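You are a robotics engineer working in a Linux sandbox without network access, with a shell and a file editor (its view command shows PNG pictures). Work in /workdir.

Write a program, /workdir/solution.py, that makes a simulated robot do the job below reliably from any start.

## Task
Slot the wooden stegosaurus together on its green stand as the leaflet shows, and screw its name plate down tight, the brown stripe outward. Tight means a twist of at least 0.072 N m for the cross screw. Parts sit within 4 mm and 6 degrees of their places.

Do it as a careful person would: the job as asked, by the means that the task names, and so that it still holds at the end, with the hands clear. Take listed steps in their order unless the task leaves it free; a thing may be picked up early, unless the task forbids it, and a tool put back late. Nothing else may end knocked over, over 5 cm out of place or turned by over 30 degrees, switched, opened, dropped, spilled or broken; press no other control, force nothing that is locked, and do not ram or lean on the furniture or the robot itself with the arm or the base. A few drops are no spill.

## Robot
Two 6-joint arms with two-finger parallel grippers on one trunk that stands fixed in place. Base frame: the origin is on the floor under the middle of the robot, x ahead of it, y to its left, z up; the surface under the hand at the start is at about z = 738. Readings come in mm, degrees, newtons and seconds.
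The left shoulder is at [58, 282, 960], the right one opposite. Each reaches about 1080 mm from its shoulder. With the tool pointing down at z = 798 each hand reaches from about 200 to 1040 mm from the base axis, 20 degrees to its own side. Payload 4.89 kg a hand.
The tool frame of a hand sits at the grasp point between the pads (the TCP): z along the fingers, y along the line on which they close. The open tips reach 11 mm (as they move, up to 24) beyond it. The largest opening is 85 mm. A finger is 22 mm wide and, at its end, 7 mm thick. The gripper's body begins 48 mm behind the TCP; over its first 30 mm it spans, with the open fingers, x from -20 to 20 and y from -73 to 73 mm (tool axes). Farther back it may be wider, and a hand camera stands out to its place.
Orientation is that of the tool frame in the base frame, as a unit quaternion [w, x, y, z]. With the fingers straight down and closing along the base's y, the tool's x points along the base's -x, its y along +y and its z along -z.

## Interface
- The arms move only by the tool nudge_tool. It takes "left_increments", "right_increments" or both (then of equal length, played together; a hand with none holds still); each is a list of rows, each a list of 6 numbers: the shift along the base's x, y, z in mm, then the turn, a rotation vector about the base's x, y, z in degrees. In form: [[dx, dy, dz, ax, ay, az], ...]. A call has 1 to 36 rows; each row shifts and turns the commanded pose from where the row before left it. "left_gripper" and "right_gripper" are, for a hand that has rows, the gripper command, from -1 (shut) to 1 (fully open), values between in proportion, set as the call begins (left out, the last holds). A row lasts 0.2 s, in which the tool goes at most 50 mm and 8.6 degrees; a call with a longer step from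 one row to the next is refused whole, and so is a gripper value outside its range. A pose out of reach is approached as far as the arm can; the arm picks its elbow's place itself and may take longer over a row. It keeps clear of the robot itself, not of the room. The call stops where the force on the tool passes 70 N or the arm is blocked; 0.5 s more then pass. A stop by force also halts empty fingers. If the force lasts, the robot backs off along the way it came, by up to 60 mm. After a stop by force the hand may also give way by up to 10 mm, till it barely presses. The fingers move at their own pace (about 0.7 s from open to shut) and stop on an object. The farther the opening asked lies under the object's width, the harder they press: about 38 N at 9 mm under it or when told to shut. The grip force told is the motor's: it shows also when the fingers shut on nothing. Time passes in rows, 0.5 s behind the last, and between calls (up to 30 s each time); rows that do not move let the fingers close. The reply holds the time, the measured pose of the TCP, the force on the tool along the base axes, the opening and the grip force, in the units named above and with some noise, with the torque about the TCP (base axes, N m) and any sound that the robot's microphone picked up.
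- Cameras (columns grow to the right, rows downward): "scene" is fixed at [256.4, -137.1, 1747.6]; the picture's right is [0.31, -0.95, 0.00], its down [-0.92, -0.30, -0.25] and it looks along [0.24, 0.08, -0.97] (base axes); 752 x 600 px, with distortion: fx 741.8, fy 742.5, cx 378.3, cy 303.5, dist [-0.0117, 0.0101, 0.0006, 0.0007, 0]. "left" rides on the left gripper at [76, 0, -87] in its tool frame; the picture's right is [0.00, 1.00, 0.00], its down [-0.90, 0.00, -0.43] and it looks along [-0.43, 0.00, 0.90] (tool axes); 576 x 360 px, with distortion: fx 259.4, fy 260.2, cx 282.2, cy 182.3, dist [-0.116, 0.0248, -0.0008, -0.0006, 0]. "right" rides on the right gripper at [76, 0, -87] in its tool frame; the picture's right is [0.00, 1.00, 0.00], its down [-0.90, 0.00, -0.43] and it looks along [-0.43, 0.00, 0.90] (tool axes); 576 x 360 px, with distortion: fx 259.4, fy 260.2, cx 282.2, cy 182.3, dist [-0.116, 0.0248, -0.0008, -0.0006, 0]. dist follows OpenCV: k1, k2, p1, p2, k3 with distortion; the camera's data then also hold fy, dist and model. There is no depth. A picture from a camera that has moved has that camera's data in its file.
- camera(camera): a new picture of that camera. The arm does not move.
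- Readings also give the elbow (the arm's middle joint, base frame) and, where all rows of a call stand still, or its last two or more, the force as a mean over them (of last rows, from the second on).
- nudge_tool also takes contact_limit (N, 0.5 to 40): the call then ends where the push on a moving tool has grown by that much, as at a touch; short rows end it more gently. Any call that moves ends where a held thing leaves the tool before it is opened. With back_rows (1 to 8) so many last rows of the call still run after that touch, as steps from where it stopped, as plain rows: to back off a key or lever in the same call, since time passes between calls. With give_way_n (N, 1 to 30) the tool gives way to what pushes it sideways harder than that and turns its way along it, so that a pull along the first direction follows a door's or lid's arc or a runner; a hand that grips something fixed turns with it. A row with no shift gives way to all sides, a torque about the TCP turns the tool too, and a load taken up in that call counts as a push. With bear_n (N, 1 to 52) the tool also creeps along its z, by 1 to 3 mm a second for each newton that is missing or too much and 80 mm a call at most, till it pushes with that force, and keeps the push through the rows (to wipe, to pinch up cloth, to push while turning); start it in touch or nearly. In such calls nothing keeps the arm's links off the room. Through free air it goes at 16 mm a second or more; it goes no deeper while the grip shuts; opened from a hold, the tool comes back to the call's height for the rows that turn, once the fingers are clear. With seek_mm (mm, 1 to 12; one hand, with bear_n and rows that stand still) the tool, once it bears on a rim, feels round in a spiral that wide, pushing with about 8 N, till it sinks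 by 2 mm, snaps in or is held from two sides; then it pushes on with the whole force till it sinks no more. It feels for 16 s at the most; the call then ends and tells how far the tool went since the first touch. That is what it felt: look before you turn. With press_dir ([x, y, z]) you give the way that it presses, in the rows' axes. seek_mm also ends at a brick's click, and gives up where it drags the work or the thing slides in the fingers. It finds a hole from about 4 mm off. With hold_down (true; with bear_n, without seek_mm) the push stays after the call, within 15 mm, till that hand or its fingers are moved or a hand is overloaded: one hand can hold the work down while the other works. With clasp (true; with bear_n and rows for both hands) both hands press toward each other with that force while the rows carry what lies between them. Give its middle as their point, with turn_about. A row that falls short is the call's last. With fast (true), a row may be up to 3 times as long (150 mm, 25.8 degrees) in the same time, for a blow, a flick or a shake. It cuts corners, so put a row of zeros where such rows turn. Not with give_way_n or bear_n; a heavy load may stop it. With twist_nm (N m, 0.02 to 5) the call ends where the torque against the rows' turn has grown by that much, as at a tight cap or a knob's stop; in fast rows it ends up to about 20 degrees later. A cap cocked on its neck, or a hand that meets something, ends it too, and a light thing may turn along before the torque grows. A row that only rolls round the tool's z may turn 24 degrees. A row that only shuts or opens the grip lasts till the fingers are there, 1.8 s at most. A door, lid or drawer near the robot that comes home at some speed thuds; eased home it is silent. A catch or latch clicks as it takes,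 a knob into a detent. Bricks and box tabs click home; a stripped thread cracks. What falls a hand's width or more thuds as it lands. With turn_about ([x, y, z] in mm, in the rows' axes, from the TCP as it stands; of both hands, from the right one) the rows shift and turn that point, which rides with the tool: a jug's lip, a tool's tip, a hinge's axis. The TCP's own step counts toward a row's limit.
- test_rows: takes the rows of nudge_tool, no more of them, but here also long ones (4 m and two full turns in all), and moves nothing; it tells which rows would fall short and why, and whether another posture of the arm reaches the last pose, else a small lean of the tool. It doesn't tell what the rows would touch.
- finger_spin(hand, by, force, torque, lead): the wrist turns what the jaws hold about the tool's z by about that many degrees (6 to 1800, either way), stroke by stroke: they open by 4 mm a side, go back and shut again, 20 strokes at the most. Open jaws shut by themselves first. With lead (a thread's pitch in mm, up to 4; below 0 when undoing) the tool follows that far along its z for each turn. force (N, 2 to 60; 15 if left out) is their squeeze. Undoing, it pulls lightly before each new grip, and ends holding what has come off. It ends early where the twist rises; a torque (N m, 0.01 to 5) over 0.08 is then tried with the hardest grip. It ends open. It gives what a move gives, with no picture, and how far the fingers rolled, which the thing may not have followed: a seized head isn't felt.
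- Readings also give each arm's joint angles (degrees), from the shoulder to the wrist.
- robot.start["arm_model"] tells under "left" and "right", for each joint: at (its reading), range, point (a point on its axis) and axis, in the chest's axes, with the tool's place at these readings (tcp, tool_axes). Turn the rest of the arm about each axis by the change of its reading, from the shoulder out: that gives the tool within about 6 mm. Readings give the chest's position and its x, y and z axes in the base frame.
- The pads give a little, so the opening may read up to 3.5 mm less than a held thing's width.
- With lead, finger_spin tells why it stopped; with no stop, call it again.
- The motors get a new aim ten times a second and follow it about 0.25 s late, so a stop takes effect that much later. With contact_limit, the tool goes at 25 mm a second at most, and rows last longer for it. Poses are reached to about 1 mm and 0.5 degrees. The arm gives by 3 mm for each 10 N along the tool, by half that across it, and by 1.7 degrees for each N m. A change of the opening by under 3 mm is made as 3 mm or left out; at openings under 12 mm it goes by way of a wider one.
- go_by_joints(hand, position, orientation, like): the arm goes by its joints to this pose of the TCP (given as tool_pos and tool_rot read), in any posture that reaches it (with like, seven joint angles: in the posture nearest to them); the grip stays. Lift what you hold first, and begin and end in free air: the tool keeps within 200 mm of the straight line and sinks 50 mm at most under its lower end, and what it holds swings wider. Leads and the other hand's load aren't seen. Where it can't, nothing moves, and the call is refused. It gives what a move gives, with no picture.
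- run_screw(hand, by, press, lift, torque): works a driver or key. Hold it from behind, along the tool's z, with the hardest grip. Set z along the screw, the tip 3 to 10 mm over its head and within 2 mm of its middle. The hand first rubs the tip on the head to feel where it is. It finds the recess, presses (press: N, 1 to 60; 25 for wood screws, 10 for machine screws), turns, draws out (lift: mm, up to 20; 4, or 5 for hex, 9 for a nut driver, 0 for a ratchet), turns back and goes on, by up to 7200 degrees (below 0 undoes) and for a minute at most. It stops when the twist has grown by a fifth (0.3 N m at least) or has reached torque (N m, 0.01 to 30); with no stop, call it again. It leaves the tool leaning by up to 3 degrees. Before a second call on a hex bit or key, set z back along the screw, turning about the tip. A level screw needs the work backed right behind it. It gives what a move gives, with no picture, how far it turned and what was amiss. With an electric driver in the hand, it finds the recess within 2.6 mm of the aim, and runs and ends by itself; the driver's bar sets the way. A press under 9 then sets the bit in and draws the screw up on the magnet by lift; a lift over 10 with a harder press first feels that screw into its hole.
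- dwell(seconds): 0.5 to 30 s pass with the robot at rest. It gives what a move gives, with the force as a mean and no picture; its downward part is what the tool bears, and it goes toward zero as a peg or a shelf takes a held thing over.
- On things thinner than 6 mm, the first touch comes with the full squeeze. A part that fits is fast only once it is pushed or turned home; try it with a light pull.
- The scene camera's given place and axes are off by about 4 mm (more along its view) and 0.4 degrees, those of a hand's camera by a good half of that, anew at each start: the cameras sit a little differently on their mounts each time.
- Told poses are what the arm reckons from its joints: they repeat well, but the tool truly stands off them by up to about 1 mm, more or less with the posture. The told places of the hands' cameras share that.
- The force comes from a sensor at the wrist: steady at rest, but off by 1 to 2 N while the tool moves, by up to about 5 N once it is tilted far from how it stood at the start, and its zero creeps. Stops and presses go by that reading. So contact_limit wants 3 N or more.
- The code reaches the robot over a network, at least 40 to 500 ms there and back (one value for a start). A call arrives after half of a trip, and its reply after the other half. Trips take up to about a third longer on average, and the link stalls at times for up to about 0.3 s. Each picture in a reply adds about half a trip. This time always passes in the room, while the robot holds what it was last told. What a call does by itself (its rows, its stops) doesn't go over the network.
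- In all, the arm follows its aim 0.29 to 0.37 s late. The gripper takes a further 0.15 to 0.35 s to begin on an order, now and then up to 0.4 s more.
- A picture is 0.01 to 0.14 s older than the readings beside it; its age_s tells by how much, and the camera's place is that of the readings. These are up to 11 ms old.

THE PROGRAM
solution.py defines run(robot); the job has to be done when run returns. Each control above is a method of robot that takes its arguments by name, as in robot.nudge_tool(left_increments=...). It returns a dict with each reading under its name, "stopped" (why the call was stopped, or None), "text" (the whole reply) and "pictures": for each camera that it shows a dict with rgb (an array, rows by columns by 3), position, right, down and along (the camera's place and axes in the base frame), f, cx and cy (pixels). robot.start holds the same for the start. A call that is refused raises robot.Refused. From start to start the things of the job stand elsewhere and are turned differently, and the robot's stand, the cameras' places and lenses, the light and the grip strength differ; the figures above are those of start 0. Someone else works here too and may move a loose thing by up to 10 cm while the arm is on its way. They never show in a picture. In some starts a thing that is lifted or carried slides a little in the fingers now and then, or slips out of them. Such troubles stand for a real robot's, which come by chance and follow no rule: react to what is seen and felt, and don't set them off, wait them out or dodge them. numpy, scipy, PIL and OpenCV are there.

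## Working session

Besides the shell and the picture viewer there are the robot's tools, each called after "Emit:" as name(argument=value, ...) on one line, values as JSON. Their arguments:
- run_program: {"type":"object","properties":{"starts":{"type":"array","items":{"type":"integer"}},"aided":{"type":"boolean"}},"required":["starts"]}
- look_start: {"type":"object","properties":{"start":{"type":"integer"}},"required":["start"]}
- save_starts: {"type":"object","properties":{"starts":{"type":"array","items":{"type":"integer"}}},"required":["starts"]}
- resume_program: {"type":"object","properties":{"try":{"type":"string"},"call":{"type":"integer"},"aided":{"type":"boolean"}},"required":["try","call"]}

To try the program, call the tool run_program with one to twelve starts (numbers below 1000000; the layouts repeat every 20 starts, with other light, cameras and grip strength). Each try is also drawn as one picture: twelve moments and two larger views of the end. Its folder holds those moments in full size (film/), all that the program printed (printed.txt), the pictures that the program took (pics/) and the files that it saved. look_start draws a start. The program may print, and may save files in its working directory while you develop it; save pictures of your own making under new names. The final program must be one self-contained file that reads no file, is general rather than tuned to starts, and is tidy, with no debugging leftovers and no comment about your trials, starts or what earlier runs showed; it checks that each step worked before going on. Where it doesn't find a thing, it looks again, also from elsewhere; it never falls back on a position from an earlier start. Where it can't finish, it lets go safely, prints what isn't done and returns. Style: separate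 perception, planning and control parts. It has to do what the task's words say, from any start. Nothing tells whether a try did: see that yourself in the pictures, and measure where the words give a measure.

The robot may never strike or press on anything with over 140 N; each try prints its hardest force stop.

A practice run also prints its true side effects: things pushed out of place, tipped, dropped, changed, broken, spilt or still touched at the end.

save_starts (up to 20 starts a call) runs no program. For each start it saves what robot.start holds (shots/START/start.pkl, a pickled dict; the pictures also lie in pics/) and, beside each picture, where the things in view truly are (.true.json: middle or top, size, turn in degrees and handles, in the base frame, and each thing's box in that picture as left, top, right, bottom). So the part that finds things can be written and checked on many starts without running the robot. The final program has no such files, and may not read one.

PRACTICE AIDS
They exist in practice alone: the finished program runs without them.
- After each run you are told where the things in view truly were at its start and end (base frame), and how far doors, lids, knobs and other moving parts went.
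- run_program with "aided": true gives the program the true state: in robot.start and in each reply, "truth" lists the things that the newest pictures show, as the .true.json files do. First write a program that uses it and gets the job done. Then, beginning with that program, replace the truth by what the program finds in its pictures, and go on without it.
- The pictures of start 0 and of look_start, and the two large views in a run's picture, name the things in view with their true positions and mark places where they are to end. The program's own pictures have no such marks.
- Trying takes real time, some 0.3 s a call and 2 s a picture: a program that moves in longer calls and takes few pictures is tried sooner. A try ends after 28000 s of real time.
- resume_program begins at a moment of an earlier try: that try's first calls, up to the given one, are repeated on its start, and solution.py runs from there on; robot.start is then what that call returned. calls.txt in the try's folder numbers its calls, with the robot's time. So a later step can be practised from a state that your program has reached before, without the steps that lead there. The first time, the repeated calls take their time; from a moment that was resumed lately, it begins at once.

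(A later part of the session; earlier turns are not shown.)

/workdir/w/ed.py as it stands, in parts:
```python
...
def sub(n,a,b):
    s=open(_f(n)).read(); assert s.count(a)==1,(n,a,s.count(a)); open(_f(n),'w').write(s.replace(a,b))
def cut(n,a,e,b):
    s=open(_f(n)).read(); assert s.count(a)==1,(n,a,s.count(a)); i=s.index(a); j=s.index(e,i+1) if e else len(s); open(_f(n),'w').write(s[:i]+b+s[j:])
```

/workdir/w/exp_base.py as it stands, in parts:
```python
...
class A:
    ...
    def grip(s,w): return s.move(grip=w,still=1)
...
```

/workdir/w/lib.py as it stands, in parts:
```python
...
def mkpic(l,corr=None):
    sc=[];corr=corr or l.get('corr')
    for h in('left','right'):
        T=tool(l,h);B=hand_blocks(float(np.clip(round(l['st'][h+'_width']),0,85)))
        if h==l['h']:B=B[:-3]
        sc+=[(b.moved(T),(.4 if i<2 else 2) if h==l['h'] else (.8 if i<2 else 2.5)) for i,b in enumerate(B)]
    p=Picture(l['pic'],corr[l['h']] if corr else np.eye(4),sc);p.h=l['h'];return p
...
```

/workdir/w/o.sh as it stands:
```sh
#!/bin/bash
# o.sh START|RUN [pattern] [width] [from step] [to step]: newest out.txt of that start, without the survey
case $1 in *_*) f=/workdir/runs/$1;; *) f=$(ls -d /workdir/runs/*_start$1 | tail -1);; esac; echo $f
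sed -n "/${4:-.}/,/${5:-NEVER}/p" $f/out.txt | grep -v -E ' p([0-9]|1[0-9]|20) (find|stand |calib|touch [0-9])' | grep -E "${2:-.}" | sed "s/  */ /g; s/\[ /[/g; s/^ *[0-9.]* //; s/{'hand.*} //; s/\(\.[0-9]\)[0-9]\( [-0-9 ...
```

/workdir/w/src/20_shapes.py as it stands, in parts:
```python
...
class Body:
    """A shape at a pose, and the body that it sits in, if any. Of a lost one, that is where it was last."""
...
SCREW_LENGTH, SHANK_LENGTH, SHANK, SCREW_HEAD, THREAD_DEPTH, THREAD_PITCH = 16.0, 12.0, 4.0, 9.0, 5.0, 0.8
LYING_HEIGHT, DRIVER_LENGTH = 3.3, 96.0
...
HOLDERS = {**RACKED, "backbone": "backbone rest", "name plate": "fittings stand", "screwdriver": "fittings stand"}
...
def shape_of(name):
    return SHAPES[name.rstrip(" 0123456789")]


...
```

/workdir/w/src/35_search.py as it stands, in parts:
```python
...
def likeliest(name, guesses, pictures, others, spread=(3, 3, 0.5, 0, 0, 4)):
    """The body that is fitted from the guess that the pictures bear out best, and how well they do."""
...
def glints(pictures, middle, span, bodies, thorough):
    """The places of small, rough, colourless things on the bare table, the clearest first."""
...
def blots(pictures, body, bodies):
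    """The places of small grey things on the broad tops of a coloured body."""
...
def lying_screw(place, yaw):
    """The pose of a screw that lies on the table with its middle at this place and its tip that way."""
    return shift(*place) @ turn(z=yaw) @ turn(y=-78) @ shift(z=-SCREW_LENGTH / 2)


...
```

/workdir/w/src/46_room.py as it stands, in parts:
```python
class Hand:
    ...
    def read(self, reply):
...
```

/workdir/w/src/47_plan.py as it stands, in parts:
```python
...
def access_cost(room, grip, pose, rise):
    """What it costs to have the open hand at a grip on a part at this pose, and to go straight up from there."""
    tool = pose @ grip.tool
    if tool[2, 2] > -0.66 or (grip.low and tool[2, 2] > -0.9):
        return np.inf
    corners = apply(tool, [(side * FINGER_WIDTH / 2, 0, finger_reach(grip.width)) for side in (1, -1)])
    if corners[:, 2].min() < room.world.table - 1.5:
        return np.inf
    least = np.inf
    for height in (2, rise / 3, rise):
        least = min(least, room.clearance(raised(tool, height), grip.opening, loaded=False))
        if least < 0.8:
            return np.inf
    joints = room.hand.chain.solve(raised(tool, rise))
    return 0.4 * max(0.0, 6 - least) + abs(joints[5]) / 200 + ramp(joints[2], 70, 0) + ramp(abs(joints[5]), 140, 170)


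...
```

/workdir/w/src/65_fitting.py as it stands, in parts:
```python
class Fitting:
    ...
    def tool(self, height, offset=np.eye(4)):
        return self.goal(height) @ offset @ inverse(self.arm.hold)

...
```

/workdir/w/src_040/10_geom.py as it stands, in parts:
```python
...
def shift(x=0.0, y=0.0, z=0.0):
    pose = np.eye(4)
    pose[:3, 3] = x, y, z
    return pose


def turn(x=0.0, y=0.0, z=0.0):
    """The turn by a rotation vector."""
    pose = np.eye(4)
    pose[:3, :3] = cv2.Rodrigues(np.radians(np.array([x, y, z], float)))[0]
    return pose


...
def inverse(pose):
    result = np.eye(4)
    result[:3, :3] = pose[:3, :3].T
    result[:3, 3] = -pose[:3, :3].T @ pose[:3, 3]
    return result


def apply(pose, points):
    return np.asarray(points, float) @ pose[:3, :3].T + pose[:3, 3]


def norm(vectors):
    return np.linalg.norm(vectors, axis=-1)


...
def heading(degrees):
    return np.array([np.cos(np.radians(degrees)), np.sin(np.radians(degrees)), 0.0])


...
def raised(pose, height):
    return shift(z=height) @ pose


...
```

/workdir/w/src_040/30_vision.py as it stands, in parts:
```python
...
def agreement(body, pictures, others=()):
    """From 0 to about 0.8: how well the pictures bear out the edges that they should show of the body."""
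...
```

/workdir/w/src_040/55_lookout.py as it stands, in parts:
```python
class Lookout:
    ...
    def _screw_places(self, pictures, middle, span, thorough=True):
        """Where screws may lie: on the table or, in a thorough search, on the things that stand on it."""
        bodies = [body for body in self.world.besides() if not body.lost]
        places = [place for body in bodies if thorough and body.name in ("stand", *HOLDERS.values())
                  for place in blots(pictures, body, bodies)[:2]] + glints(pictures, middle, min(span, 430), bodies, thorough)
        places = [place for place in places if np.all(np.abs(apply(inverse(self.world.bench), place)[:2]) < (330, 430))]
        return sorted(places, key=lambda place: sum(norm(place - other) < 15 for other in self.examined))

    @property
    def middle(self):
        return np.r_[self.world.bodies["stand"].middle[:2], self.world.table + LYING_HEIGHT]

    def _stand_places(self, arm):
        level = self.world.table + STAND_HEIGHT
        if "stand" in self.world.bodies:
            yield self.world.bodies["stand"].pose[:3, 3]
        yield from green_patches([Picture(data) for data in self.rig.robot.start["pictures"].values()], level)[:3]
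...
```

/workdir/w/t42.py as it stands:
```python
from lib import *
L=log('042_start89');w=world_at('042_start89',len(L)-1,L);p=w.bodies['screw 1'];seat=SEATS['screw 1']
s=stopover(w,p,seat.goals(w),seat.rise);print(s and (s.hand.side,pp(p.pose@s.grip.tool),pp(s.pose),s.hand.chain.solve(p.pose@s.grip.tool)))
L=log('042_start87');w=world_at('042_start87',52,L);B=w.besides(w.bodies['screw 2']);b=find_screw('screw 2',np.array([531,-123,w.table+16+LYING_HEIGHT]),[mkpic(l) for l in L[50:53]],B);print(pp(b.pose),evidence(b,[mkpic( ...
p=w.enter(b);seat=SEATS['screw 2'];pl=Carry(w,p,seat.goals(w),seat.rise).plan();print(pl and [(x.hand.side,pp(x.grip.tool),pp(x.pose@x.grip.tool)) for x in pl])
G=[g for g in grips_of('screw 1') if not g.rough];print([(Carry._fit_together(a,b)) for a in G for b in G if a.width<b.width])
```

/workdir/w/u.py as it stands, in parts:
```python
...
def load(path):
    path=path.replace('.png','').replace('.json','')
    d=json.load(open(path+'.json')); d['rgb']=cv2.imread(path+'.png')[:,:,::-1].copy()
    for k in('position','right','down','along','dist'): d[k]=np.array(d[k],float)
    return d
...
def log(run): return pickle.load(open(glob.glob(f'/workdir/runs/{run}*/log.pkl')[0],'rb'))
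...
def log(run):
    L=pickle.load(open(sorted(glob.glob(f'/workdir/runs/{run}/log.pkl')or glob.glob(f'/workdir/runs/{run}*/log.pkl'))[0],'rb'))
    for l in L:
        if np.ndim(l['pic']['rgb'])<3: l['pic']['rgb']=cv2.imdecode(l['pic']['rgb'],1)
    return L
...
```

```bash
cd /workdir/w; cat > e1.py <<'EOF'
from ed import *
sub('47','(grip.low and tool[2, 2] > -0.9)','(grip.low and not grip.rough and tool[2, 2] > -0.9)')
cut('55','        places = [place for body in bodies if thorough','    @property','''        on_table = glints(pictures, middle, min(span, 430), bodies, thorough)
        on_tops = [place for body in bodies if thorough and body.name in ("stand", *HOLDERS.values())
                   for place in blots(pictures, body, bodies)[:2] if norm(place - middle) < span]
        places = [place for place in on_table[:2] + on_tops + on_table[2:]
                  if np.all(np.abs(apply(inverse(self.world.bench), place)[:2]) < (330, 430))]
        return sorted(places, key=lambda place: (sum(norm(place - other) < 15 for other in self.examined), norm(place - middle) > 45))

''')
EOF
cat ed.py; python e1.py; sed -n 30,45p src/55_lookout.py; ./build.sh dev; time python t42.py
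```

```text
"""ed helper: sub(file, old, new) ; cut(file, start, end, new) replaces from start up to (not including) end"""
import glob
def _f(n): return glob.glob('/workdir/w/src/%s*'%n)[0] if n[0].isdigit() else '/workdir/w/'+n
def sub(n,a,b):
    s=open(_f(n)).read(); assert s.count(a)==1,(n,a,s.count(a)); open(_f(n),'w').write(s.replace(a,b))
def cut(n,a,e,b):
    s=open(_f(n)).read(); assert s.count(a)==1,(n,a,s.count(a)); i=s.index(a); j=s.index(e,i+1) if e else len(s); open(_f(n),'w').write(s[:i]+b+s[j:])
        self.screw_places = self._screw_places(pictures, self.middle, 430, thorough=False)

    def _screw_places(self, pictures, middle, span, thorough=True):
        """Where screws may lie: on the table or, in a thorough search, on the things that stand on it."""
        bodies = [body for body in self.world.besides() if not body.lost]
        on_table = glints(pictures, middle, min(span, 430), bodies, thorough)
        on_tops = [place for body in bodies if thorough and body.name in ("stand", *HOLDERS.values())
                   for place in blots(pictures, body, bodies)[:2] if norm(place - middle) < span]
        places = [place for place in on_table[:2] + on_tops + on_table[2:]
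                  if np.all(np.abs(apply(inverse(self.world.bench), place)[:2]) < (330, 430))]
        return sorted(places, key=lambda place: (sum(norm(place - other) < 15 for other in self.examined), norm(place - middle) > 45))

    @property
    def middle(self):
        return np.r_[self.world.bodies["stand"].middle[:2], self.world.table + LYING_HEIGHT]

3042 ../solution.py
('right', '[227.05 -323.82 755.91 | 180.00 42.00 91.89]', '[491.47 30.87 731.75 | -0.00 -78.00 151.89]', array([ 31.81,  17.56, 154.53, 147.9 , 125.44, 127.76]))
[529.50 -125.26 772.95 | 180.00 0.00 -0.96] 0.6274383250546168
[('right', '[9.90 0.00 -16.35 | 0.00 46.00 180.00]', '[528.06 -152.97 925.28 | 180.00 67.00 -90.00]'), ('left', '[0.00 0.00 35.59 | 180.00 0.00 180.00]', '[477.53 -208.92 789.84 | 179.93 0.03 121.94]')]
[True, False, True, True, True, True, True, True, True, True, True, True]
real	0m23.540s
user	0m26.512s
sys	0m0.096s
```

```bash
cd /workdir/w; cat t32.py; cat t41.py; cat lib.py; ls -la screws.pkl
```

```text
from lib import *
import re
D=[]
for f in sorted(glob.glob('/workdir/runs/*/out.txt')):
    r=f.split('/')[-2];M=re.findall(r' p(\d+) screw \[([^\]]*)\] ([\d.]+)',open(f).read())
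    if not M: continue
    try: L=log(r)
    except Exception: continue
    for p,pl,sc in M:
        p=int(p);pl=np.array(pl.split(),float);ls=[l for l in L[p-3:p] if l['tag']=='close' and mkpic(l).shows(pl[None])[0] and norm(mkpic(l).eye-pl)<230]
        if not ls or not ls[-1].get('truth') or 'bases' not in ls[-1]: continue
        T=[t for l in ls for t in l['truth'] if t['name']=='cross screw' and 'centre' in t and norm(np.array(t['centre'])-pl)<12]
        D.append(dict(r=r,p=p,place=pl,score=float(sc),ls=ls,true=T[0] if T else None))
pickle.dump(D,open('screws.pkl','wb'));print(len(D),sum(d['true'] is not None for d in D),{d['r'] for d in D})
from lib import *
import time,sys
D=pickle.load(open('screws.pkl','rb'));R=[];k=int(sys.argv[1])
for i,d in enumerate(D):
    if i%2!=k or (d['r']=='039_start69' and d['p']>64): continue
    if d['true'] is None and d['score']<.15: continue
    ps=[mkpic(l) for l in d['ls']];l=d['ls'][-1]
    B=[Body(n,shape_of(n),T) for n,T in l['bodies'].items() if not n.startswith('screw')]
    f=lambda P:likeliest('screw 1',[lying_screw(p,y) for p in P for y in range(0,360,30)],ps,B,(2,2,.3,0,0,10))
    t=time.time();o=[f([d['place']])];t=time.time()-t
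    g=[p for p in glints(ps,d['place'],45,B,True) if norm(p-d['place'])<14][:1]
    o.append(max(o[0],f(g),key=lambda x:x[1]))
    o.append(max(o[0],f([d['place']+5*heading(a) for a in range(0,360,60)]),key=lambda x:x[1]))
    e=lambda b:abs((bearing(b.pose[:3,2])+180-d['true']['yaw']+180)%360-180) if b and d['true'] else 0
    R.append((i,d['true'] is not None,t,*[x for b,s in o for x in (s,e(b))]))
pickle.dump(R,open('r41_%d.pkl'%k,'wb'))
import glob as _g
from u import *
for _f in sorted(_g.glob('/workdir/w/src/*.py')): exec(compile(open(_f).read(),_f,'exec'))
np.set_printoptions(precision=2,suppress=True,linewidth=170)
def mkpic(l,corr=None):
    sc=[];corr=corr or l.get('corr')
    for h in('left','right'):
        T=tool(l,h);B=hand_blocks(float(np.clip(round(l['st'][h+'_width']),0,85)))
        if h==l['h']:B=B[:-3]
        sc+=[(b.moved(T),(.4 if i<2 else 2) if h==l['h'] else (.8 if i<2 else 2.5)) for i,b in enumerate(B)]
    p=Picture(l['pic'],corr[l['h']] if corr else np.eye(4),sc);p.h=l['h'];return p
NAMES={'dinosaur stand':'stand','short leg frame':'short legs','tall leg frame':'tall legs','tail spike piece':'tail spikes','dinosaur backbone':'backbone','dinosaur head':'head','stubby screwdriver':'screwdriver','stegosaurus leaflet':'leaflet','cross screw':'screw'}
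def true_bodies(L):
    B={}
    for l in L:
        for t in l['truth'] or []:
            n=NAMES.get(t['name'],t['name']);y=t['yaw']
            if n=='slotted stand': n='long rack' if t['size'][1]>150 else 'short rack';y+=90
            if n not in SHAPES: continue
            s=SHAPES[n];T=shift(*t['centre'])@turn(z=y)@shift(*-s.middle)
            if n=='screwdriver': T=shift(*-4*heading(y)-UP)@T@turn(z=15)
            if n=='screw':
                T=shift(*t['centre'])@turn(z=y);n='screw 1' if 'screw 1' not in B or gap(B['screw 1'].pose,T)[0]<5 else 'screw 2'
            B[n]=Body(n,s,T)
    return B
def note(*a): pass
S14=['014_start%d'%s for s in(21,23,24,28,29,31,33,35,37,38)]
def overlay(p,bodies,others=(),k=3,pad=12,maxw=760):
    tr=traces_of(bodies,[p],{*bodies,*others},3)
    if not tr: return np.zeros((10,10,3),np.uint8)
    px=np.vstack([t.pixels for t in tr]);lo=np.maximum(px.min(0)-pad,0).astype(int);hi=np.minimum(px.max(0)+pad,p.size).astype(int)
    k=min(k,maxw/max(hi-lo))
    im=cv2.resize(np.clip(p.rgb,0,255).astype(np.uint8)[lo[1]:hi[1],lo[0]:hi[0]],None,fx=k,fy=k,interpolation=cv2.INTER_CUBIC)
    for t in tr:
        o,m=t.nearest(1.)
        for q,oo,mm in zip(t.pixels,o,m):
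            c=(0,255,0) if abs(oo)<.5 and mm>.25 else (255,255,0) if abs(oo)<1 and mm>.25 else (255,0,255)
            x,y=np.round((q-lo+.5)*k-.5).astype(int); im[max(y,0):y+2,max(x,0):x+2]=c
    return im
def pp(T): return '[%.2f %.2f %.2f | %.2f %.2f %.2f]'%(*T[:3,3],*Rotation.from_matrix(T[:3,:3]).as_euler('xyz',degrees=True))
def face(l,name,ur,vr,res=.15,gain=1.,axis=0,T=None):
    """rectified view of a flat part's near face; axis = its thin axis"""
    p=mkpic(l);T=l['bodies'][name] if T is None else T
    A,B=np.meshgrid(np.arange(*ur,res),np.arange(vr[1],vr[0],-res));s=2.5*np.sign(apply(inverse(T),p.eye)[axis])
    P=np.dstack([A*0+s,A,B] if axis==0 else [A,A*0+s,B])
    im=np.clip(cv2.remap(p.rgb,np.float32(p.project(apply(T,P))),None,cv2.INTER_CUBIC)*gain,0,255).astype(np.uint8)
    S=shape_of(name).points
    for q in S[np.abs(S[:,axis]-s)<.01]: cv2.circle(im,(int((q[1-axis]-ur[0])/res),int((vr[1]-q[2])/res)),1,(255,0,255),-1)
    return im
def world_at(r,i,L=None):
    import pickle
    L=L or log(r);l=L[i];st=pickle.load(open('/workdir/runs/%s/start.pkl'%r,'rb'))
    w=World([Hand(s,st) for s in ('left','right')]);w.table=l['table']
    for n,T in l['bodies'].items(): w.bodies[n]=Body(n,shape_of(n),T)
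    for n,b in l['bases'].items(): w.bodies[n].base=w.bodies.get(b)
    w.fence_off()
    for a in w.hands:
        a.correction=l['corr'][a.side]
        if a.side in l['loads']: a.load,a.hold=w.bodies[l['loads'][a.side][0]],l['loads'][a.side][1];a.gripped=a.hold
        a.read(l['st'])
    return w
-rw-r--r-- 1 agent agent 733299768 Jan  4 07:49 screws.pkl
```

```bash
cd /workdir/w; cat > t44.py <<'EOF'
from lib import *
D=pickle.load(open('screws.pkl','rb'));R=[]
for i,d in enumerate(D):
    ps=[mkpic(l) for l in d['ls']];l=d['ls'][-1]
    B=[Body(n,shape_of(n),T) for n,T in l['bodies'].items() if not n.startswith('screw')]
    G=[raised(shift(*d['place']+a)@turn(x=180),SCREW_LENGTH-LYING_HEIGHT) for a in [0,*(5*heading(x) for x in range(0,360,60))]]
    R.append((d['true'] is not None,likeliest('screw 1',G,ps,B,(2,2,.3,0,0,10))[1],d['score']))
R=np.array(R)
for t in (1,0):
    X=R[R[:,0]==t];X=X[np.argsort(-X[:,1])];print(t,len(X),X[:14,1:].T)
EOF
time python t44.py
```

```text
1 90 [[0.57 0.57 0.56 0.55 0.55 0.55 0.54 0.54 0.53 0.53 0.52 0.51 0.51 0.5 ]
 [0.41 0.45 0.47 0.34 1.04 0.32 0.47 0.98 0.41 0.42 0.3  0.46 0.32 0.7 ]]
0 304 [[0.24 0.22 0.22 0.18 0.18 0.17 0.17 0.16 0.16 0.16 0.16 0.15 0.15 0.14]
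 [0.24 0.23 0.23 0.14 0.18 0.15 0.25 0.27 0.17 0.17 0.19 0.21 0.21 0.2 ]]
real	4m21.445s
user	4m46.805s
sys	0m0.971s
```

```bash
cd /workdir/w; cat > t44.py <<'EOF'
from lib import *
import sys
D=[d for d in pickle.load(open('screws.pkl','rb')) if d['true'] is not None][int(sys.argv[1])::2];R=[]
if sys.argv[1]=='0':
    import re
    L=log('042_start87')
    for p,pl,sc in re.findall(r' p(\d+) screw \[([^\]]*)\] ([\d.]+)',open('/workdir/runs/042_start87/out.txt').read()):
        p=int(p);pl=np.array(pl.split(),float)
        if norm(pl[:2]-(531,-123))<10: D.append(dict(r='87',p=p,place=pl,ls=L[p-3:p],true=None))
for i,d in enumerate(D):
    ps=[mkpic(l) for l in d['ls']];l=d['ls'][-1]
    B=[Body(n,shape_of(n),T) for n,T in l['bodies'].items() if not n.startswith('screw')]
    A=[0,*(5*heading(x) for x in range(0,360,60))]
    G=[raised(shift(*d['place']+a)@turn(x=180),SCREW_LENGTH-LYING_HEIGHT) for a in A]
    b,s=likeliest('screw 1',G,ps,B,(2,2,.3,0,0,10))
    if s>.42 or d['true'] is None:
        c,t=likeliest('screw 1',[lying_screw(d['place']+a,y) for a in A for y in range(0,360,30)],ps,B,(2,2,.3,0,0,10))
        print(d['r'],d['p'],len(ps),'stand %.2f (agree %.2f) lying %.2f (%.2f)'%(s,agreement(b,ps,B),t,agreement(c,ps,B)),flush=True)
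EOF
export OMP_NUM_THREADS=1 OPENBLAS_NUM_THREADS=1; python t44.py 0 > r0.txt & python t44.py 1 > r1.txt; wait; cat r0.txt r1.txt
```

```text
030_start44 30 3 stand 0.50 (agree 0.25) lying 0.70 (0.35)
031_start6 27 3 stand 0.54 (agree 0.27) lying 0.88 (0.44)
032_start44 30 3 stand 0.52 (agree 0.28) lying 0.88 (0.44)
032_start6 27 3 stand 0.51 (agree 0.29) lying 0.87 (0.43)
035_start44 27 3 stand 0.53 (agree 0.29) lying 0.83 (0.42)
035_start45 27 3 stand 0.49 (agree 0.25) lying 0.75 (0.37)
039_start60 58 3 stand 0.49 (agree 0.24) lying 0.59 (0.30)
039_start60 74 3 stand 0.48 (agree 0.24) lying 0.60 (0.30)
039_start60 136 3 stand 0.44 (agree 0.23) lying 0.61 (0.31)
039_start63 67 3 stand 0.53 (agree 0.27) lying 0.85 (0.42)
040_start61 114 3 stand 0.54 (agree 0.30) lying 0.98 (0.50)
040_start62 30 3 stand 0.45 (agree 0.29) lying 0.82 (0.41)
87 53 3 stand 0.62 (agree 0.49) lying 0.42 (0.22)
87 60 3 stand 0.46 (agree 0.35) lying 0.38 (0.21)
87 67 3 stand 0.51 (agree 0.39) lying 0.39 (0.21)
030_start44 71 3 stand 0.56 (agree 0.28) lying 0.86 (0.43)
032_start44 27 3 stand 0.49 (agree 0.25) lying 0.67 (0.33)
032_start44 67 3 stand 0.55 (agree 0.27) lying 0.65 (0.32)
035_start44 36 3 stand 0.55 (agree 0.27) lying 0.69 (0.34)
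035_start50 40 3 stand 0.44 (agree 0.25) lying 0.53 (0.35)
039_start60 27 3 stand 0.44 (agree 0.22) lying 0.60 (0.30)
039_start60 46 3 stand 0.44 (agree 0.22) lying 0.66 (0.33)
039_start61 38 3 stand 0.57 (agree 0.28) lying 0.91 (0.45)
039_start61 54 3 stand 0.47 (agree 0.28) lying 0.92 (0.46)
039_start62 34 3 stand 0.51 (agree 0.26) lying 0.93 (0.47)
039_start63 30 3 stand 0.42 (agree 0.26) lying 0.74 (0.39)
039_start64 27 3 stand 0.57 (agree 0.29) lying 0.83 (0.42)
040_start61 98 3 stand 0.55 (agree 0.29) lying 1.04 (0.52)
040_start68 30 3 stand 0.50 (agree 0.25) lying 0.70 (0.35)
```

Emit:
run_program(starts=[107,109,73,74,75,76], aided=true)

```text
start 107: the program ran to its end; ended at 767 s after 273 calls; force stops 0; side effects: none; picture: runs/044_start107/film.png
truly, at the start (base frame, mm): dinosaur stand middle [526.0, -180.0, 751.0], turned -102.0 degrees; short leg frame middle [555.0, -441.0, 789.0], turned -44.0 degrees; tall leg frame middle [610.0, -1.0, 797.0], turned -19.0 degrees; red rib middle [523.0, 29.0, 786.0], turned -19.0 degrees; orange rib middle [522.0, -410.0, 796.0], turned -44.0 degrees; yellow rib middle [567.0, 14.0, 791.0], turned -19.0 degrees; blue rib middle [480.0, 44.0, 779.0], turned -19.0 degrees; tail spike piece middle [489.0, -378.0, 771.0], turned -44.0 degrees; dinosaur backbone middle [650.0, -254.0, 795.0], turned -103.0 degrees; dinosaur head middle [443.0, 127.0, 754.0], turned -175.0 degrees; name plate middle [386.0, -144.0, 765.0], turned -106.0 degrees; cross screw middle [375.0, -464.0, 747.0], turned -158.0 degrees; cross screw middle [349.0, -42.0, 746.0], turned -153.0 degrees; stegosaurus leaflet middle [834.0, -351.0, 876.0], turned -88.0 degrees; red round brick middle [610.0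, 227.0, 755.0], turned 83.0 degrees; purple two-by-two brick middle [613.0, 289.0, 755.0], turned -93.0 degrees
truly, at the end (base frame, mm): dinosaur stand middle [524.0, -179.0, 751.0], turned -104.0 degrees; short leg frame middle [555.0, -441.0, 789.0], turned -44.0 degrees; tall leg frame middle [610.0, -1.0, 797.0], turned -19.0 degrees; red rib middle [523.0, 29.0, 786.0], turned -19.0 degrees; orange rib middle [522.0, -410.0, 796.0], turned -44.0 degrees; yellow rib middle [567.0, 14.0, 791.0], turned -19.0 degrees; blue rib middle [480.0, 44.0, 779.0], turned -19.0 degrees; tail spike piece middle [489.0, -378.0, 771.0], turned -44.0 degrees; dinosaur backbone middle [650.0, -254.0, 795.0], turned -103.0 degrees; dinosaur head middle [443.0, 127.0, 754.0], turned -175.0 degrees; name plate middle [483.0, -169.0, 761.0], turned -104.0 degrees; cross screw middle [492.0, -132.0, 760.0], turned -126.0 degrees; cross screw middle [473.0, -206.0, 762.0], turned 149.0 degrees; slotted stand middle [522.0, -410.0, 750.0], turned -134.0 degrees; pink two-by-three brick middle [473.0, 354.0, 755.0], turned -95.0 degrees; yellow two-by-three building plate middle [540.0, 352.0, 748.0], turned -94.0 degrees
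Couldn't tighten the screw 1: the left arm has no way out.
Not done: tighten screw 1

start 109: the program ran to its end; ended at 2039 s after 652 calls; force stops 0; side effects: none; picture: runs/044_start109/film.png
truly, at the start (base frame, mm): dinosaur stand middle [879.0, -117.0, 745.0], turned -97.0 degrees; short leg frame middle [912.0, -369.0, 783.0], turned -23.0 degrees; tall leg frame middle [931.0, 127.0, 791.0], turned 0.0 degrees; red rib middle [839.0, 126.0, 780.0], turned 0.0 degrees; orange rib middle [870.0, -351.0, 790.0], turned -23.0 degrees; yellow rib middle [885.0, 126.0, 785.0], turned 0.0 degrees; blue rib middle [793.0, 126.0, 773.0], turned 0.0 degrees; tail spike piece middle [828.0, -333.0, 765.0], turned -23.0 degrees; dinosaur backbone middle [1012.0, -105.0, 789.0], turned -91.0 degrees; dinosaur head middle [721.0, 4.0, 748.0], turned -158.0 degrees; name plate middle [773.0, -132.0, 759.0], turned -96.0 degrees; cross screw middle [681.0, -318.0, 740.0], turned 107.0 degrees; cross screw middle [884.0, 17.0, 740.0], turned 11.0 degrees; stubby screwdriver middle [750.0, -335.0, 789.0], turned 80.0 degrees; fittings stand middle [762.0, -228.0, 755.0], turned -96.0 degrees; slotted stand middle [870.0, -351.0, 744.0], turned -113.0 degrees
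truly, at the end (base frame, mm): dinosaur stand middle [872.0, -126.0, 745.0], turned -98.0 degrees; short leg frame middle [900.0, -65.0, 783.0], turned -98.0 degrees; tall leg frame middle [882.0, -191.0, 792.0], turned 82.0 degrees; red rib middle [896.0, -96.0, 843.0], turned 82.0 degrees; orange rib middle [891.0, -127.0, 850.0], turned -99.0 degrees; yellow rib middle [886.0, -159.0, 851.0], turned -99.0 degrees; blue rib middle [877.0, -223.0, 835.0], turned -98.0 degrees; tail spike piece middle [873.0, -256.0, 831.0], turned -98.0 degrees; dinosaur backbone middle [889.0, -141.0, 825.0], turned -98.0 degrees; dinosaur head middle [911.0, 10.0, 826.0], turned -98.0 degrees; name plate middle [830.0, -119.0, 755.0], turned -98.0 degrees; cross screw middle [824.0, -157.0, 753.0], turned -23.0 degrees; cross screw middle [835.0, -82.0, 753.0], turned 6.0 degrees; stubby screwdriver middle [750.0, -334.0, 789.0], turned 91.0 degrees
All done.

start 73: the program ran to its end; ended at 2096 s after 671 calls; force stops 0; side effects: none; picture: runs/044_start73/film.png
truly, at the start (base frame, mm): dinosaur stand middle [490.0, -222.0, 739.0], turned -109.0 degrees; short leg frame middle [505.0, -477.0, 777.0], turned -45.0 degrees; tall leg frame middle [576.0, -30.0, 786.0], turned -22.0 degrees; red rib middle [490.0, 4.0, 774.0], turned -22.0 degrees; orange rib middle [472.0, -445.0, 784.0], turned -45.0 degrees; yellow rib middle [533.0, -13.0, 780.0], turned -22.0 degrees; blue rib middle [447.0, 21.0, 767.0], turned -22.0 degrees; tail spike piece middle [440.0, -413.0, 759.0], turned -45.0 degrees; dinosaur backbone middle [612.0, -256.0, 783.0], turned -101.0 degrees; dinosaur head middle [575.0, 129.0, 743.0], turned 24.0 degrees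; name plate middle [362.0, -40.0, 753.0], turned -104.0 degrees; cross screw middle [499.0, 81.0, 735.0], turned -1.0 degrees; cross screw middle [698.0, -269.0, 735.0], turned -118.0 degrees; red round brick middle [619.0, 210.0, 743.0], turned 79.0 degrees; backbone rest middle [615.0, -243.0, 762.0], turned -101.0 degrees; white two-by-three brick middle [545.0, 263.0, 743.0], turned -101.0 degrees
truly, at the end (base frame, mm): dinosaur stand middle [481.0, -232.0, 739.0], turned -110.0 degrees; short leg frame middle [520.0, -178.0, 777.0], turned -110.0 degrees; tall leg frame middle [477.0, -298.0, 786.0], turned -109.0 degrees; red rib middle [510.0, -208.0, 837.0], turned -110.0 degrees; orange rib middle [499.0, -238.0, 844.0], turned -109.0 degrees; yellow rib middle [488.0, -268.0, 845.0], turned -110.0 degrees; blue rib middle [466.0, -328.0, 829.0], turned -110.0 degrees; tail spike piece middle [455.0, -360.0, 825.0], turned -110.0 degrees; dinosaur backbone middle [494.0, -251.0, 819.0], turned -110.0 degrees; dinosaur head middle [546.0, -107.0, 820.0], turned -110.0 degrees; name plate middle [440.0, -218.0, 749.0], turned -110.0 degrees; cross screw middle [427.0, -253.0, 747.0], turned -140.0 degrees; cross screw middle [453.0, -182.0, 747.0], turned -36.0 degrees; slotted stand middle [471.0, -444.0, 738.0], turned -135.0 degrees; stubby screwdriver middle [313.0, -239.0, 784.0], turned 82.0 degrees; corrugated card middle [371.0, -699.0, 745.0], turned -100.0 degrees
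All done.

start 74: the program ran to its end; ended at 1878 s after 655 calls; force stops 0; side effects: none; picture: runs/044_start74/film.png
truly, at the start (base frame, mm): dinosaur stand middle [663.0, -4.0, 739.0], turned -72.0 degrees; short leg frame middle [710.0, -285.0, 777.0], turned -11.0 degrees; tall leg frame middle [640.0, 215.0, 785.0], turned -8.0 degrees; red rib middle [549.0, 228.0, 774.0], turned -8.0 degrees; orange rib middle [665.0, -276.0, 784.0], turned -11.0 degrees; yellow rib middle [595.0, 222.0, 779.0], turned -8.0 degrees; blue rib middle [504.0, 234.0, 767.0], turned -8.0 degrees; tail spike piece middle [620.0, -267.0, 759.0], turned -11.0 degrees; dinosaur backbone middle [793.0, -32.0, 783.0], turned -79.0 degrees; dinosaur head middle [452.0, 126.0, 742.0], turned 43.0 degrees; name plate middle [535.0, 21.0, 753.0], turned -88.0 degrees; cross screw middle [703.0, -371.0, 735.0], turned -178.0 degrees; cross screw middle [825.0, -200.0, 734.0], turned 33.0 degrees; stubby screwdriver middle [544.0, -182.0, 783.0], turned 89.0 degrees; fittings stand middle [540.0, -75.0, 749.0], turned -88.0 degrees; red round brick middle [639.0, 409.0, 743.0], turned 99.0 degrees
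truly, at the end (base frame, mm): dinosaur stand middle [651.0, -8.0, 739.0], turned -71.0 degrees; short leg frame middle [648.0, 59.0, 777.0], turned -71.0 degrees; tall leg frame middle [690.0, -61.0, 785.0], turned -71.0 degrees; red rib middle [659.0, 29.0, 837.0], turned -71.0 degrees; orange rib middle [669.0, -1.0, 844.0], turned -71.0 degrees; yellow rib middle [680.0, -31.0, 844.0], turned -71.0 degrees; blue rib middle [700.0, -92.0, 829.0], turned -71.0 degrees; tail spike piece middle [711.0, -124.0, 825.0], turned -70.0 degrees; dinosaur backbone middle [674.0, -14.0, 819.0], turned -71.0 degrees; dinosaur head middle [624.0, 131.0, 820.0], turned -71.0 degrees; name plate middle [611.0, -22.0, 749.0], turned -71.0 degrees; cross screw middle [623.0, -58.0, 747.0], turned 136.0 degrees; cross screw middle [598.0, 14.0, 747.0], turned -40.0 degrees; pink two-by-three brick middle [472.0, 493.0, 743.0], turned -79.0 degrees; yellow two-by-three building plate middle [538.0, 509.0, 736.0], turned -78.0 degrees; white two-by-three brick middle [551.0, 431.0, 743.0], turned -81.0 degrees
All done.

start 75: the program ran to its end; ended at 1789 s after 642 calls; force stops 0; side effects: none; picture: runs/044_start75/film.png
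truly, at the start (base frame, mm): dinosaur stand middle [738.0, -29.0, 741.0], turned -74.0 degrees; short leg frame middle [957.0, -284.0, 779.0], turned -11.0 degrees; tall leg frame middle [736.0, 256.0, 788.0], turned 34.0 degrees; red rib middle [660.0, 205.0, 776.0], turned 34.0 degrees; orange rib middle [912.0, -275.0, 786.0], turned -11.0 degrees; yellow rib middle [698.0, 230.0, 782.0], turned 34.0 degrees; blue rib middle [622.0, 179.0, 769.0], turned 34.0 degrees; tail spike piece middle [867.0, -266.0, 761.0], turned -11.0 degrees; dinosaur backbone middle [896.0, -21.0, 785.0], turned -84.0 degrees; dinosaur head middle [819.0, 280.0, 745.0], turned 168.0 degrees; name plate middle [576.0, 35.0, 755.0], turned -70.0 degrees; cross screw middle [743.0, -260.0, 737.0], turned 7.0 degrees; cross screw middle [646.0, -297.0, 737.0], turned -33.0 degrees; stubby screwdriver middle [645.0, -156.0, 785.0], turned 106.0 degrees; fittings stand middle [609.0, -55.0, 751.0], turned -70.0 degrees; slotted stand middle [679.0, 218.0, 740.0], turned -56.0 degrees
truly, at the end (base frame, mm): dinosaur stand middle [736.0, -50.0, 741.0], turned -75.0 degrees; short leg frame middle [738.0, 16.0, 779.0], turned -75.0 degrees; tall leg frame middle [771.0, -107.0, 788.0], turned 105.0 degrees; red rib middle [747.0, -14.0, 839.0], turned 105.0 degrees; orange rib middle [755.0, -45.0, 846.0], turned -75.0 degrees; yellow rib middle [763.0, -76.0, 847.0], turned 105.0 degrees; blue rib middle [780.0, -138.0, 831.0], turned -75.0 degrees; tail spike piece middle [789.0, -170.0, 827.0], turned -75.0 degrees; dinosaur backbone middle [758.0, -58.0, 821.0], turned -75.0 degrees; dinosaur head middle [718.0, 90.0, 822.0], turned -75.0 degrees; name plate middle [695.0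, -61.0, 751.0], turned -75.0 degrees; cross screw middle [705.0, -98.0, 749.0], turned -30.0 degrees; cross screw middle [685.0, -25.0, 749.0], turned -46.0 degrees; pink two-by-three brick middle [544.0, 476.0, 745.0], turned -77.0 degrees; yellow two-by-three building plate middle [608.0, 494.0, 738.0], turned -77.0 degrees; white two-by-three brick middle [625.0, 417.0, 745.0], turned -79.0 degrees
All done.

start 76: the program ran to its end; ended at 1774 s after 669 calls; force stops 0; side effects: none; picture: runs/044_start76/film.png
truly, at the start (base frame, mm): dinosaur stand middle [730.0, 23.0, 746.0], turned -86.0 degrees; short leg frame middle [840.0, -157.0, 784.0], turned 44.0 degrees; tall leg frame middle [660.0, 293.0, 793.0], turned 27.0 degrees; red rib middle [579.0, 251.0, 781.0], turned 27.0 degrees; orange rib middle [807.0, -189.0, 791.0], turned 44.0 degrees; yellow rib middle [619.0, 272.0, 787.0], turned 27.0 degrees; blue rib middle [538.0, 230.0, 774.0], turned 27.0 degrees; tail spike piece middle [773.0, -221.0, 766.0], turned 44.0 degrees; dinosaur backbone middle [846.0, 46.0, 790.0], turned -76.0 degrees; dinosaur head middle [702.0, 183.0, 750.0], turned 172.0 degrees; name plate middle [601.0, -13.0, 760.0], turned -88.0 degrees; cross screw middle [578.0, 142.0, 742.0], turned -160.0 degrees; cross screw middle [637.0, -276.0, 742.0], turned -127.0 degrees; stubby screwdriver middle [606.0, -217.0, 791.0], turned 88.0 degrees; fittings stand middle [604.0, -109.0, 756.0], turned -88.0 degrees; red round brick middle [670.0, 478.0, 750.0], turned 102.0 degrees
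truly, at the end (base frame, mm): dinosaur stand middle [724.0, 12.0, 746.0], turned -86.0 degrees; short leg frame middle [739.0, 78.0, 785.0], turned 94.0 degrees; tall leg frame middle [748.0, -50.0, 793.0], turned 94.0 degrees; red rib middle [741.0, 47.0, 845.0], turned 94.0 degrees; orange rib middle [743.0, 15.0, 851.0], turned 94.0 degrees; yellow rib middle [745.0, -17.0, 852.0], turned 94.0 degrees; blue rib middle [750.0, -81.0, 837.0], turned -86.0 degrees; tail spike piece middle [753.0, -115.0, 833.0], turned 95.0 degrees; dinosaur backbone middle [744.0, 1.0, 826.0], turned -86.0 degrees; dinosaur head middle [733.0, 154.0, 828.0], turned -86.0 degrees; name plate middle [681.0, 10.0, 756.0], turned -86.0 degrees; cross screw middle [679.0, 47.0, 754.0], turned 38.0 degrees; cross screw middle [684.0, -29.0, 754.0], turned 26.0 degrees; pink two-by-three brick middle [499.0, 554.0, 750.0], turned -76.0 degrees; white two-by-three brick middle [581.0, 496.0, 750.0], turned -78.0 degrees; yellow two-by-three building plate middle [563.0, 573.0, 744.0], turned -75.0 degrees
All done.
```

```bash
cd /workdir/w; cp -r src src_044; for s in 107 109 73 74 75 76; do ./o.sh $s "TROUBLE|sidled|rub 1 |hangs|left the tool|slack|cpu|press|stopover" 150; done; ./o.sh 107 . 200 "STEP tighten screw 1" | head -40
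```

```text
/workdir/runs/044_start107
c78 p24 TROUBLE the name plate doesn't sit right
c102 p28 TROUBLE the name plate isn't where it was
c228 p57 > run_screw ['turned: 672.0']
c230 p57 hangs [-1. 0.9 -1.8] [-0.9 0.3 -3.3]
c247 p62 TROUBLE the left arm has no way out
c253 p64 TROUBLE the left arm has no way out
c259 p66 TROUBLE the left arm has no way out
c265 p68 TROUBLE the left arm has no way out
c273 p68 cpu 94.32
/workdir/runs/044_start109
c83 p29 stopover left [20.8 0.0 15.5 | 180.0 -78.0 180.0] [706.7 -89.1 737.5 | 0.0 -78.0 -45.3]
c148 p42 stopover right [20.8 0.0 15.5 | -113.0 -57.9 109.8] [726.9 -58.7 737.5 | 0.0 -78.0 57.2]
c233 p60 > run_screw ['turned: 872.0']
c235 p60 hangs [-1.5 1.2 -0.4] [-0.7 1.4 -1.4]
c251 p62 > run_screw ['turned: 411.0', 'stopped: the twist has grown']
c253 p62 hangs [-1.1 1.4 -0.5] [-1.4 1. -1.6]
c268 p65 TROUBLE the left arm has no way out
c275 p67 TROUBLE the left arm has no way out
c282 p69 TROUBLE the left arm has no way out
c292 p71 > run_screw ['turned: 210.0']
c299 p72 > run_screw ['turned: 633.0']
c306 p73 > run_screw ['turned: 237.0', 'stopped: the twist has grown']
c307 p73 slack -0.1 0.02
c324 p77 pressed [-0.2 0.2 -0.2 | -0.1 -0.2 0.0] [-1.1 -0.8 6.5]
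c360 p85 pressed [2.1 0.5 0.5 | 0.1 0.3 -0.0] [-0.9 -0.1 7.6]
c388 p92 pressed [-1.5 -0.4 -0.3 | 0.4 -0.3 0.1] [-0.6 1.2 4. ]
c419 p103 pressed [-0.6 0.0 0.0 | 0.0 -0.1 -0.3] [-0.3 1.5 10.5]
c444 p110 pressed [0.5 -0.2 0.2 | -0.0 -0.2 -0.1] [-0.7 0.7 7.8]
c473 p117 pressed [0.3 -1.1 0.9 | -0.5 0.0 0.4] [-0.2 1.5 6.4]
c500 p124 pressed [0.1 0.0 0.3 | 0.2 -0.0 -0.5] [0. 0. 9.3]
c504 p126 TROUBLE the left arm has no way out
c507 p126 TROUBLE the left arm has no way out
c510 p126 TROUBLE the left arm has no way out
c540 p133 pressed [-0.0 -0.8 -0.3 | -0.3 0.1 -0.0] [-1.4 0.8 9.5]
c621 p155 pressed [0.4 0.2 -1.1 | 0.4 0.0 -0.1] [0.7 -0.6 4.5]
c652 p165 cpu 233.75
/workdir/runs/044_start73
c97 p31 TROUBLE the screw 1 isn't where it was
c98 p31 > nudge_tool {'contact_limit': 15.0} ['stopped in row 1 (right hand): the held thing left the tool; the commanded pose is now the measured one
c150 p44 TROUBLE the screw 2 isn't where it was
c236 p64 > run_screw ['turned: 650.0']
c243 p65 > run_screw ['turned: 748.0', 'stopped: the twist has grown']
c244 p65 slack -0.1 0.01
c257 p69 > run_screw ['turned: 610.0']
c264 p70 > run_screw ['turned: 783.0']
c271 p71 > run_screw ['turned: 2.0', 'stopped: the twist has grown']
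c284 p75 pressed [-0.2 0.5 -0.3 | 0.1 0.2 -0.2] [-1.1 -0.8 6.6]
c311 p82 pressed [-1.5 -0.6 -0.4 | -0.1 -0.1 0.1] [-2. 0.3 11. ]
c337 p89 pressed [1.8 0.7 -0.4 | 0.1 0.0 -0.1] [-0.9 0. 8.5]
c366 p100 pressed [-1.0 0.5 0.1 | -0.0 0.1 -0.1] [-0.1 0.5 1.2]
c391 p107 pressed [0.5 -0.4 -0.5 | 0.0 -0.5 -0.2] [0.1 -0.1 1.8]
c418 p114 pressed [0.1 -0.2 0.2 | -0.0 -0.0 0.1] [1.3 -0.8 9.9]
c442 p121 pressed [-0.3 0.2 0.1 | 0.0 0.3 0.2] [-0.7 0.1 10.4]
c475 p130 pressed [0.2 -0.9 -0.3 | -0.0 -0.0 0.1] [-1.7 -0.6 10.3]
c512 p141 sidled -0.0 [6, -6] [0.2 -1.2 10.5 | -0.8 0.4 0.4] [0.8 -0.9 -0.9]
c516 p142 sidled 1.5 [6, -6] [-0.4 1.0 10.5 | 0.0 0.4 0.6] [0.9 -0.8 -0.8]
c637 p161 pressed [-0.0 0.3 -0.6 | 0.2 -0.2 0.1] [-0.8 0.7 8.4]
c671 p171 cpu 181.58
/workdir/runs/044_start74
c92 p30 stopover right [20.8 0.0 15.5 | 180.0 -78.0 180.0] [542.4 121.3 732.0 | 0.0 -78.0 -4.5]
c217 p54 > run_screw ['turned: 843.0']
c224 p55 > run_screw ['turned: 601.0', 'stopped: the bit has found no recess']
c231 p56 > run_screw ['turned: 2.0', 'stopped: the twist has grown']
c241 p60 TROUBLE the screwdriver has slid in the fingers
c255 p64 pressed [0.2 0.4 -0.7 | 0.0 0.0 -0.3] [-0.9 -0.9 5.6]
c280 p71 > run_screw ['turned: 480.0']
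c282 p71 hangs [0.3 -0.3 0.3] [0.5 0.3 -0.8]
c298 p73 > run_screw ['turned: 512.0']
c305 p74 > run_screw ['turned: 221.0', 'stopped: the twist has grown']
c306 p74 slack -0.1 0.01
c324 p78 pressed [-0.2 -0.1 -0.1 | -0.0 0.2 -0.1] [0.3 0.3 0.9]
c352 p85 pressed [-2.2 -0.7 -0.5 | -0.1 -0.0 -0.2] [-0.7 -0.8 7.5]
c356 p87 TROUBLE the left arm has no way out
c393 p92 pressed [-1.7 -0.6 1.6 | 0.0 -0.0 0.0] [0.2 0.4 10.6]
c429 p105 rub 1 [-0.1 0.3 4.8 | 0.6 -0.4 0.1] [-0.9 1.3 3. ]
c437 p108 pressed [-0.3 0.5 -0.3 | 0.4 -0.0 0.1] [-1.6 -1.3 7.9]
c462 p115 pressed [0.0 0.4 0.8 | 0.1 -0.0 -0.1] [0.5 -0.3 1.3]
c485 p122 pressed [0.1 -0.8 1.4 | -0.3 0.1 -0.0] [0.3 0.1 0.9]
c511 p129 pressed [-0.0 -0.2 0.9 | 0.0 0.1 -0.0] [-1.4 -0.5 10.7]
c544 p138 pressed [0.2 0.0 0.0 | -0.0 0.0 -0.3] [-0.6 -0.3 10. ]
c639 p166 pressed [0.6 -0.1 -0.0 | 0.3 -0.0 -0.0] [0.1 0. 5.8]
c655 p172 cpu 161.76
/workdir/runs/044_start75
c197 p47 > run_screw ['turned: 520.0']
c204 p48 > run_screw ['turned: 818.0']
c211 p49 > run_screw ['turned: 2.0', 'stopped: the twist has grown']
c224 p53 > run_screw ['turned: 859.0']
c231 p54 > run_screw ['turned: 468.0']
c238 p55 > run_screw ['turned: 39.0', 'stopped: the twist has grown']
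c255 p59 pressed [0.4 0.4 -0.1 | 0.1 -0.0 0.0] [-1. -0.2 7.2]
c282 p66 pressed [2.1 0.3 0.4 | -0.0 0.3 0.0] [-1.6 -1.1 11.1]
c310 p73 pressed [1.7 -0.6 0.3 | -0.2 0.1 -0.2] [-1.4 0.6 8.1]
c338 p80 hangs [0.6 -0.4 0.4] [0.6 -0.9 -2.7]
c360 p85 hangs [0.8 -0.7 -0.6] [0.5 -0.6 -1.6]
c382 p90 TROUBLE the backbone didn't go in
c411 p97 hangs [0.7 -0.6 1. ] [0.1 -0.6 -1.8]
c437 p106 pressed [-0.5 0.5 0.4 | 0.0 -0.0 -0.0] [-1.7 -1.8 9.2]
c462 p113 pressed [-0.3 -0.4 0.5 | -0.4 -0.1 -0.1] [-1.6 0.9 8.6]
c487 p120 pressed [0.2 0.2 1.2 | 0.2 -0.1 0.0] [-1.1 -0.3 9.7]
c514 p127 pressed [-0.0 -0.4 -0.4 | -0.0 -0.1 -0.1] [-1.4 0.1 8.3]
c547 p136 pressed [-0.4 0.3 0.0 | 0.0 -0.1 -0.1] [-0.7 0.3 9.9]
c626 p156 pressed [0.2 -0.5 -1.8 | 0.1 -0.0 0.0] [0.8 0. 4. ]
c642 p162 cpu 129.50
/workdir/runs/044_start76
c128 p36 stopover right [20.8 -0.0 15.5 | 113.0 57.9 -70.2] [548.3 65.3 739.5 | 0.0 -78.0 -88.3]
c211 p54 > run_screw ['turned: 472.0']
c218 p55 > run_screw ['turned: 659.0', 'stopped: the twist has grown']
c219 p55 slack -0.1 0.02
c232 p59 > run_screw ['turned: 661.0']
c239 p60 > run_screw ['turned: 662.0']
c246 p61 > run_screw ['turned: 17.0', 'stopped: the twist has grown']
c264 p65 pressed [-0.6 -0.4 -0.6 | -0.1 0.1 -0.2] [-1.3 -0.8 8.5]
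c293 p72 pressed [-2.1 -0.0 0.5 | -0.0 -0.2 -0.0] [-0.7 -0.4 8.3]
c332 p79 hangs [0.5 -0.5 -0.3] [0.7 -1.1 -2.6]
c357 p83 pressed [-0.9 -0.0 2.6 | 0.0 -0.6 -0.4] [0.2 0.2 4.7]
c358 p83 pressed [-0.6 1.3 2.4 | 1.2 0.0 -0.1] [0.5 -0.1 3.7]
c359 p83 pressed [-0.5 0.5 2.4 | 0.4 -0.8 -0.1] [1.1 0.1 3.9]
c389 p94 pressed [-0.3 -0.2 0.0 | 0.2 -0.2 -0.1] [0.7 0.3 1.9]
c416 p101 pressed [0.2 -0.6 0.0 | -0.3 0.0 -0.0] [-0.6 1. 8.5]
c442 p108 pressed [-0.5 0.2 1.3 | 0.1 0.3 0.4] [-0.9 -0.1 12.7]
c471 p115 pressed [0.5 -0.2 -0.5 | -0.2 -0.1 0.0] [-0.4 0.9 7.4]
c506 p124 pressed [0.1 -0.8 -0.6 | 0.1 0.0 -0.3] [-0.4 -0.5 4.9]
c545 p135 sidled 0.0 [6, -6] [-0.3 -0.3 13.5 | 1.1 0.0 -0.0] [-1.2 -0.1 -0.9]
c549 p136 sidled -1.5 [6, -6] [-0.3 -1.4 14.2 | 0.8 -0.2 -0.3] [-0.4 1.5 -0.7]
c552 p137 rub 1 [0.8 -0.7 13.5 | 1.4 -0.0 -0.6] [-1.9 -2.3 6.6]
c564 p137 rub 1 [2.9 -1.0 9.8 | 1.1 -0.4 -0.6] [-0.4 2.6 5.4]
c583 p140 TROUBLE the head isn't where it was
c621 p150 pressed [0.1 0.0 -2.2 | 0.0 0.0 -0.4] [1.3 -3. 3. ]
c669 p164 cpu 170.08
/workdir/runs/044_start107
c207 p52 STEP tighten screw 1
c207 p52 plan screwdriver right [0.0 0.0 85.4 | 180.0 0.0 -90.0] 0.00
c211 p53 hover screwdriver 0.57 [328.8 -342.8 745.7 | 0.1 0.0 -93.4] [-0.7 -0.4 -0.1 | 0.1 0.0 -0.2]
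c211 p53 TRUTH rewdriver [330 -340 795] y70 t83 rel[207. -147. 36.]
c214 p53 grasp screwdriver 31.7 33 [-1.1 0.7 0. ]
c221 p55 sighted [-0.5 0.4 1.0 | 0.9 0.8 0.0] [0.4 0.3 0.7 0.5]
c224 p57 sighted [-0.0 0.5 -0.6 | -0.0 -0.2 -0.0] [0.4 0.3 0.7 0.5]
c228 p57 > run_screw ['turned: 672.0']
c228 p57 driven [0.7 -3.0 4.3 | 2.1 0.1 -150.2] [1. -1.1 0. ]
c230 p57 hangs [-1. 0.9 -1.8] [-0.9 0.3 -3.3]
c236 p57 bear stand left [2.7 43.2 15.0 | -125.8 -0.0 -122.6] [1.2 0.0 -8.8] [-4.3 3.3 19.1]
c243 p60 sighted [0.2 -0.3 -0.4 | -0.1 -0.3 -0.0] [0.4 0.2 0.8 0.4]
c243 p60 TRUTH ame plate [483 -169 761] y-104 t0 rel[0. -42. 2.]; oss screw [492 -132 760] y-126 t0 rel[-38. -42. 1.]; oss screw [473 -206 762] y149 t0 rel[39. -43. 3.]
c246 p62 sighted [-0.0 0.1 0.1 | -0.1 0.1 -0.0] [0.4 0.4 0.7 0.4]
c247 p62 TROUBLE the left arm has no way out
c248 p62 STEP tighten screw 1
c248 p62 plan screwdriver right [-0.2 0.6 85.0 | -179.6 -0.6 -89.9] 0.00
c250 p63 sighted [-0.2 0.2 -0.6 | -0.0 0.3 -0.0] [0.4 0.7]
c252 p64 sighted [0.5 -0.0 0.2 | -0.0 -0.3 0.0] [0.4 0.7]
c253 p64 TROUBLE the left arm has no way out
c254 p64 STEP tighten screw 1
c254 p64 plan screwdriver right [-0.4 0.2 85.5 | -179.6 -0.6 -90.0] 0.00
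c256 p65 sighted [-0.3 0.0 -0.4 | -0.0 0.2 -0.0] [0.5 0.7]
c258 p66 sighted [0.0 -0.3 0.4 | -0.0 -0.2 -0.0] [0.4 0.7]
c259 p66 TROUBLE the left arm has no way out
c260 p66 STEP tighten screw 1
c260 p66 plan screwdriver right [-0.1 0.4 85.5 | -179.5 -0.5 -89.9] 0.00
c262 p67 sighted [0.0 0.1 -0.2 | 0.0 0.2 -0.0] [0.5 0.7]
c264 p68 sighted [0.0 0.1 0.2 | 0.0 -0.3 0.0] [0.4 0.7]
c265 p68 TROUBLE the left arm has no way out
c273 p68 cpu 94.32
```

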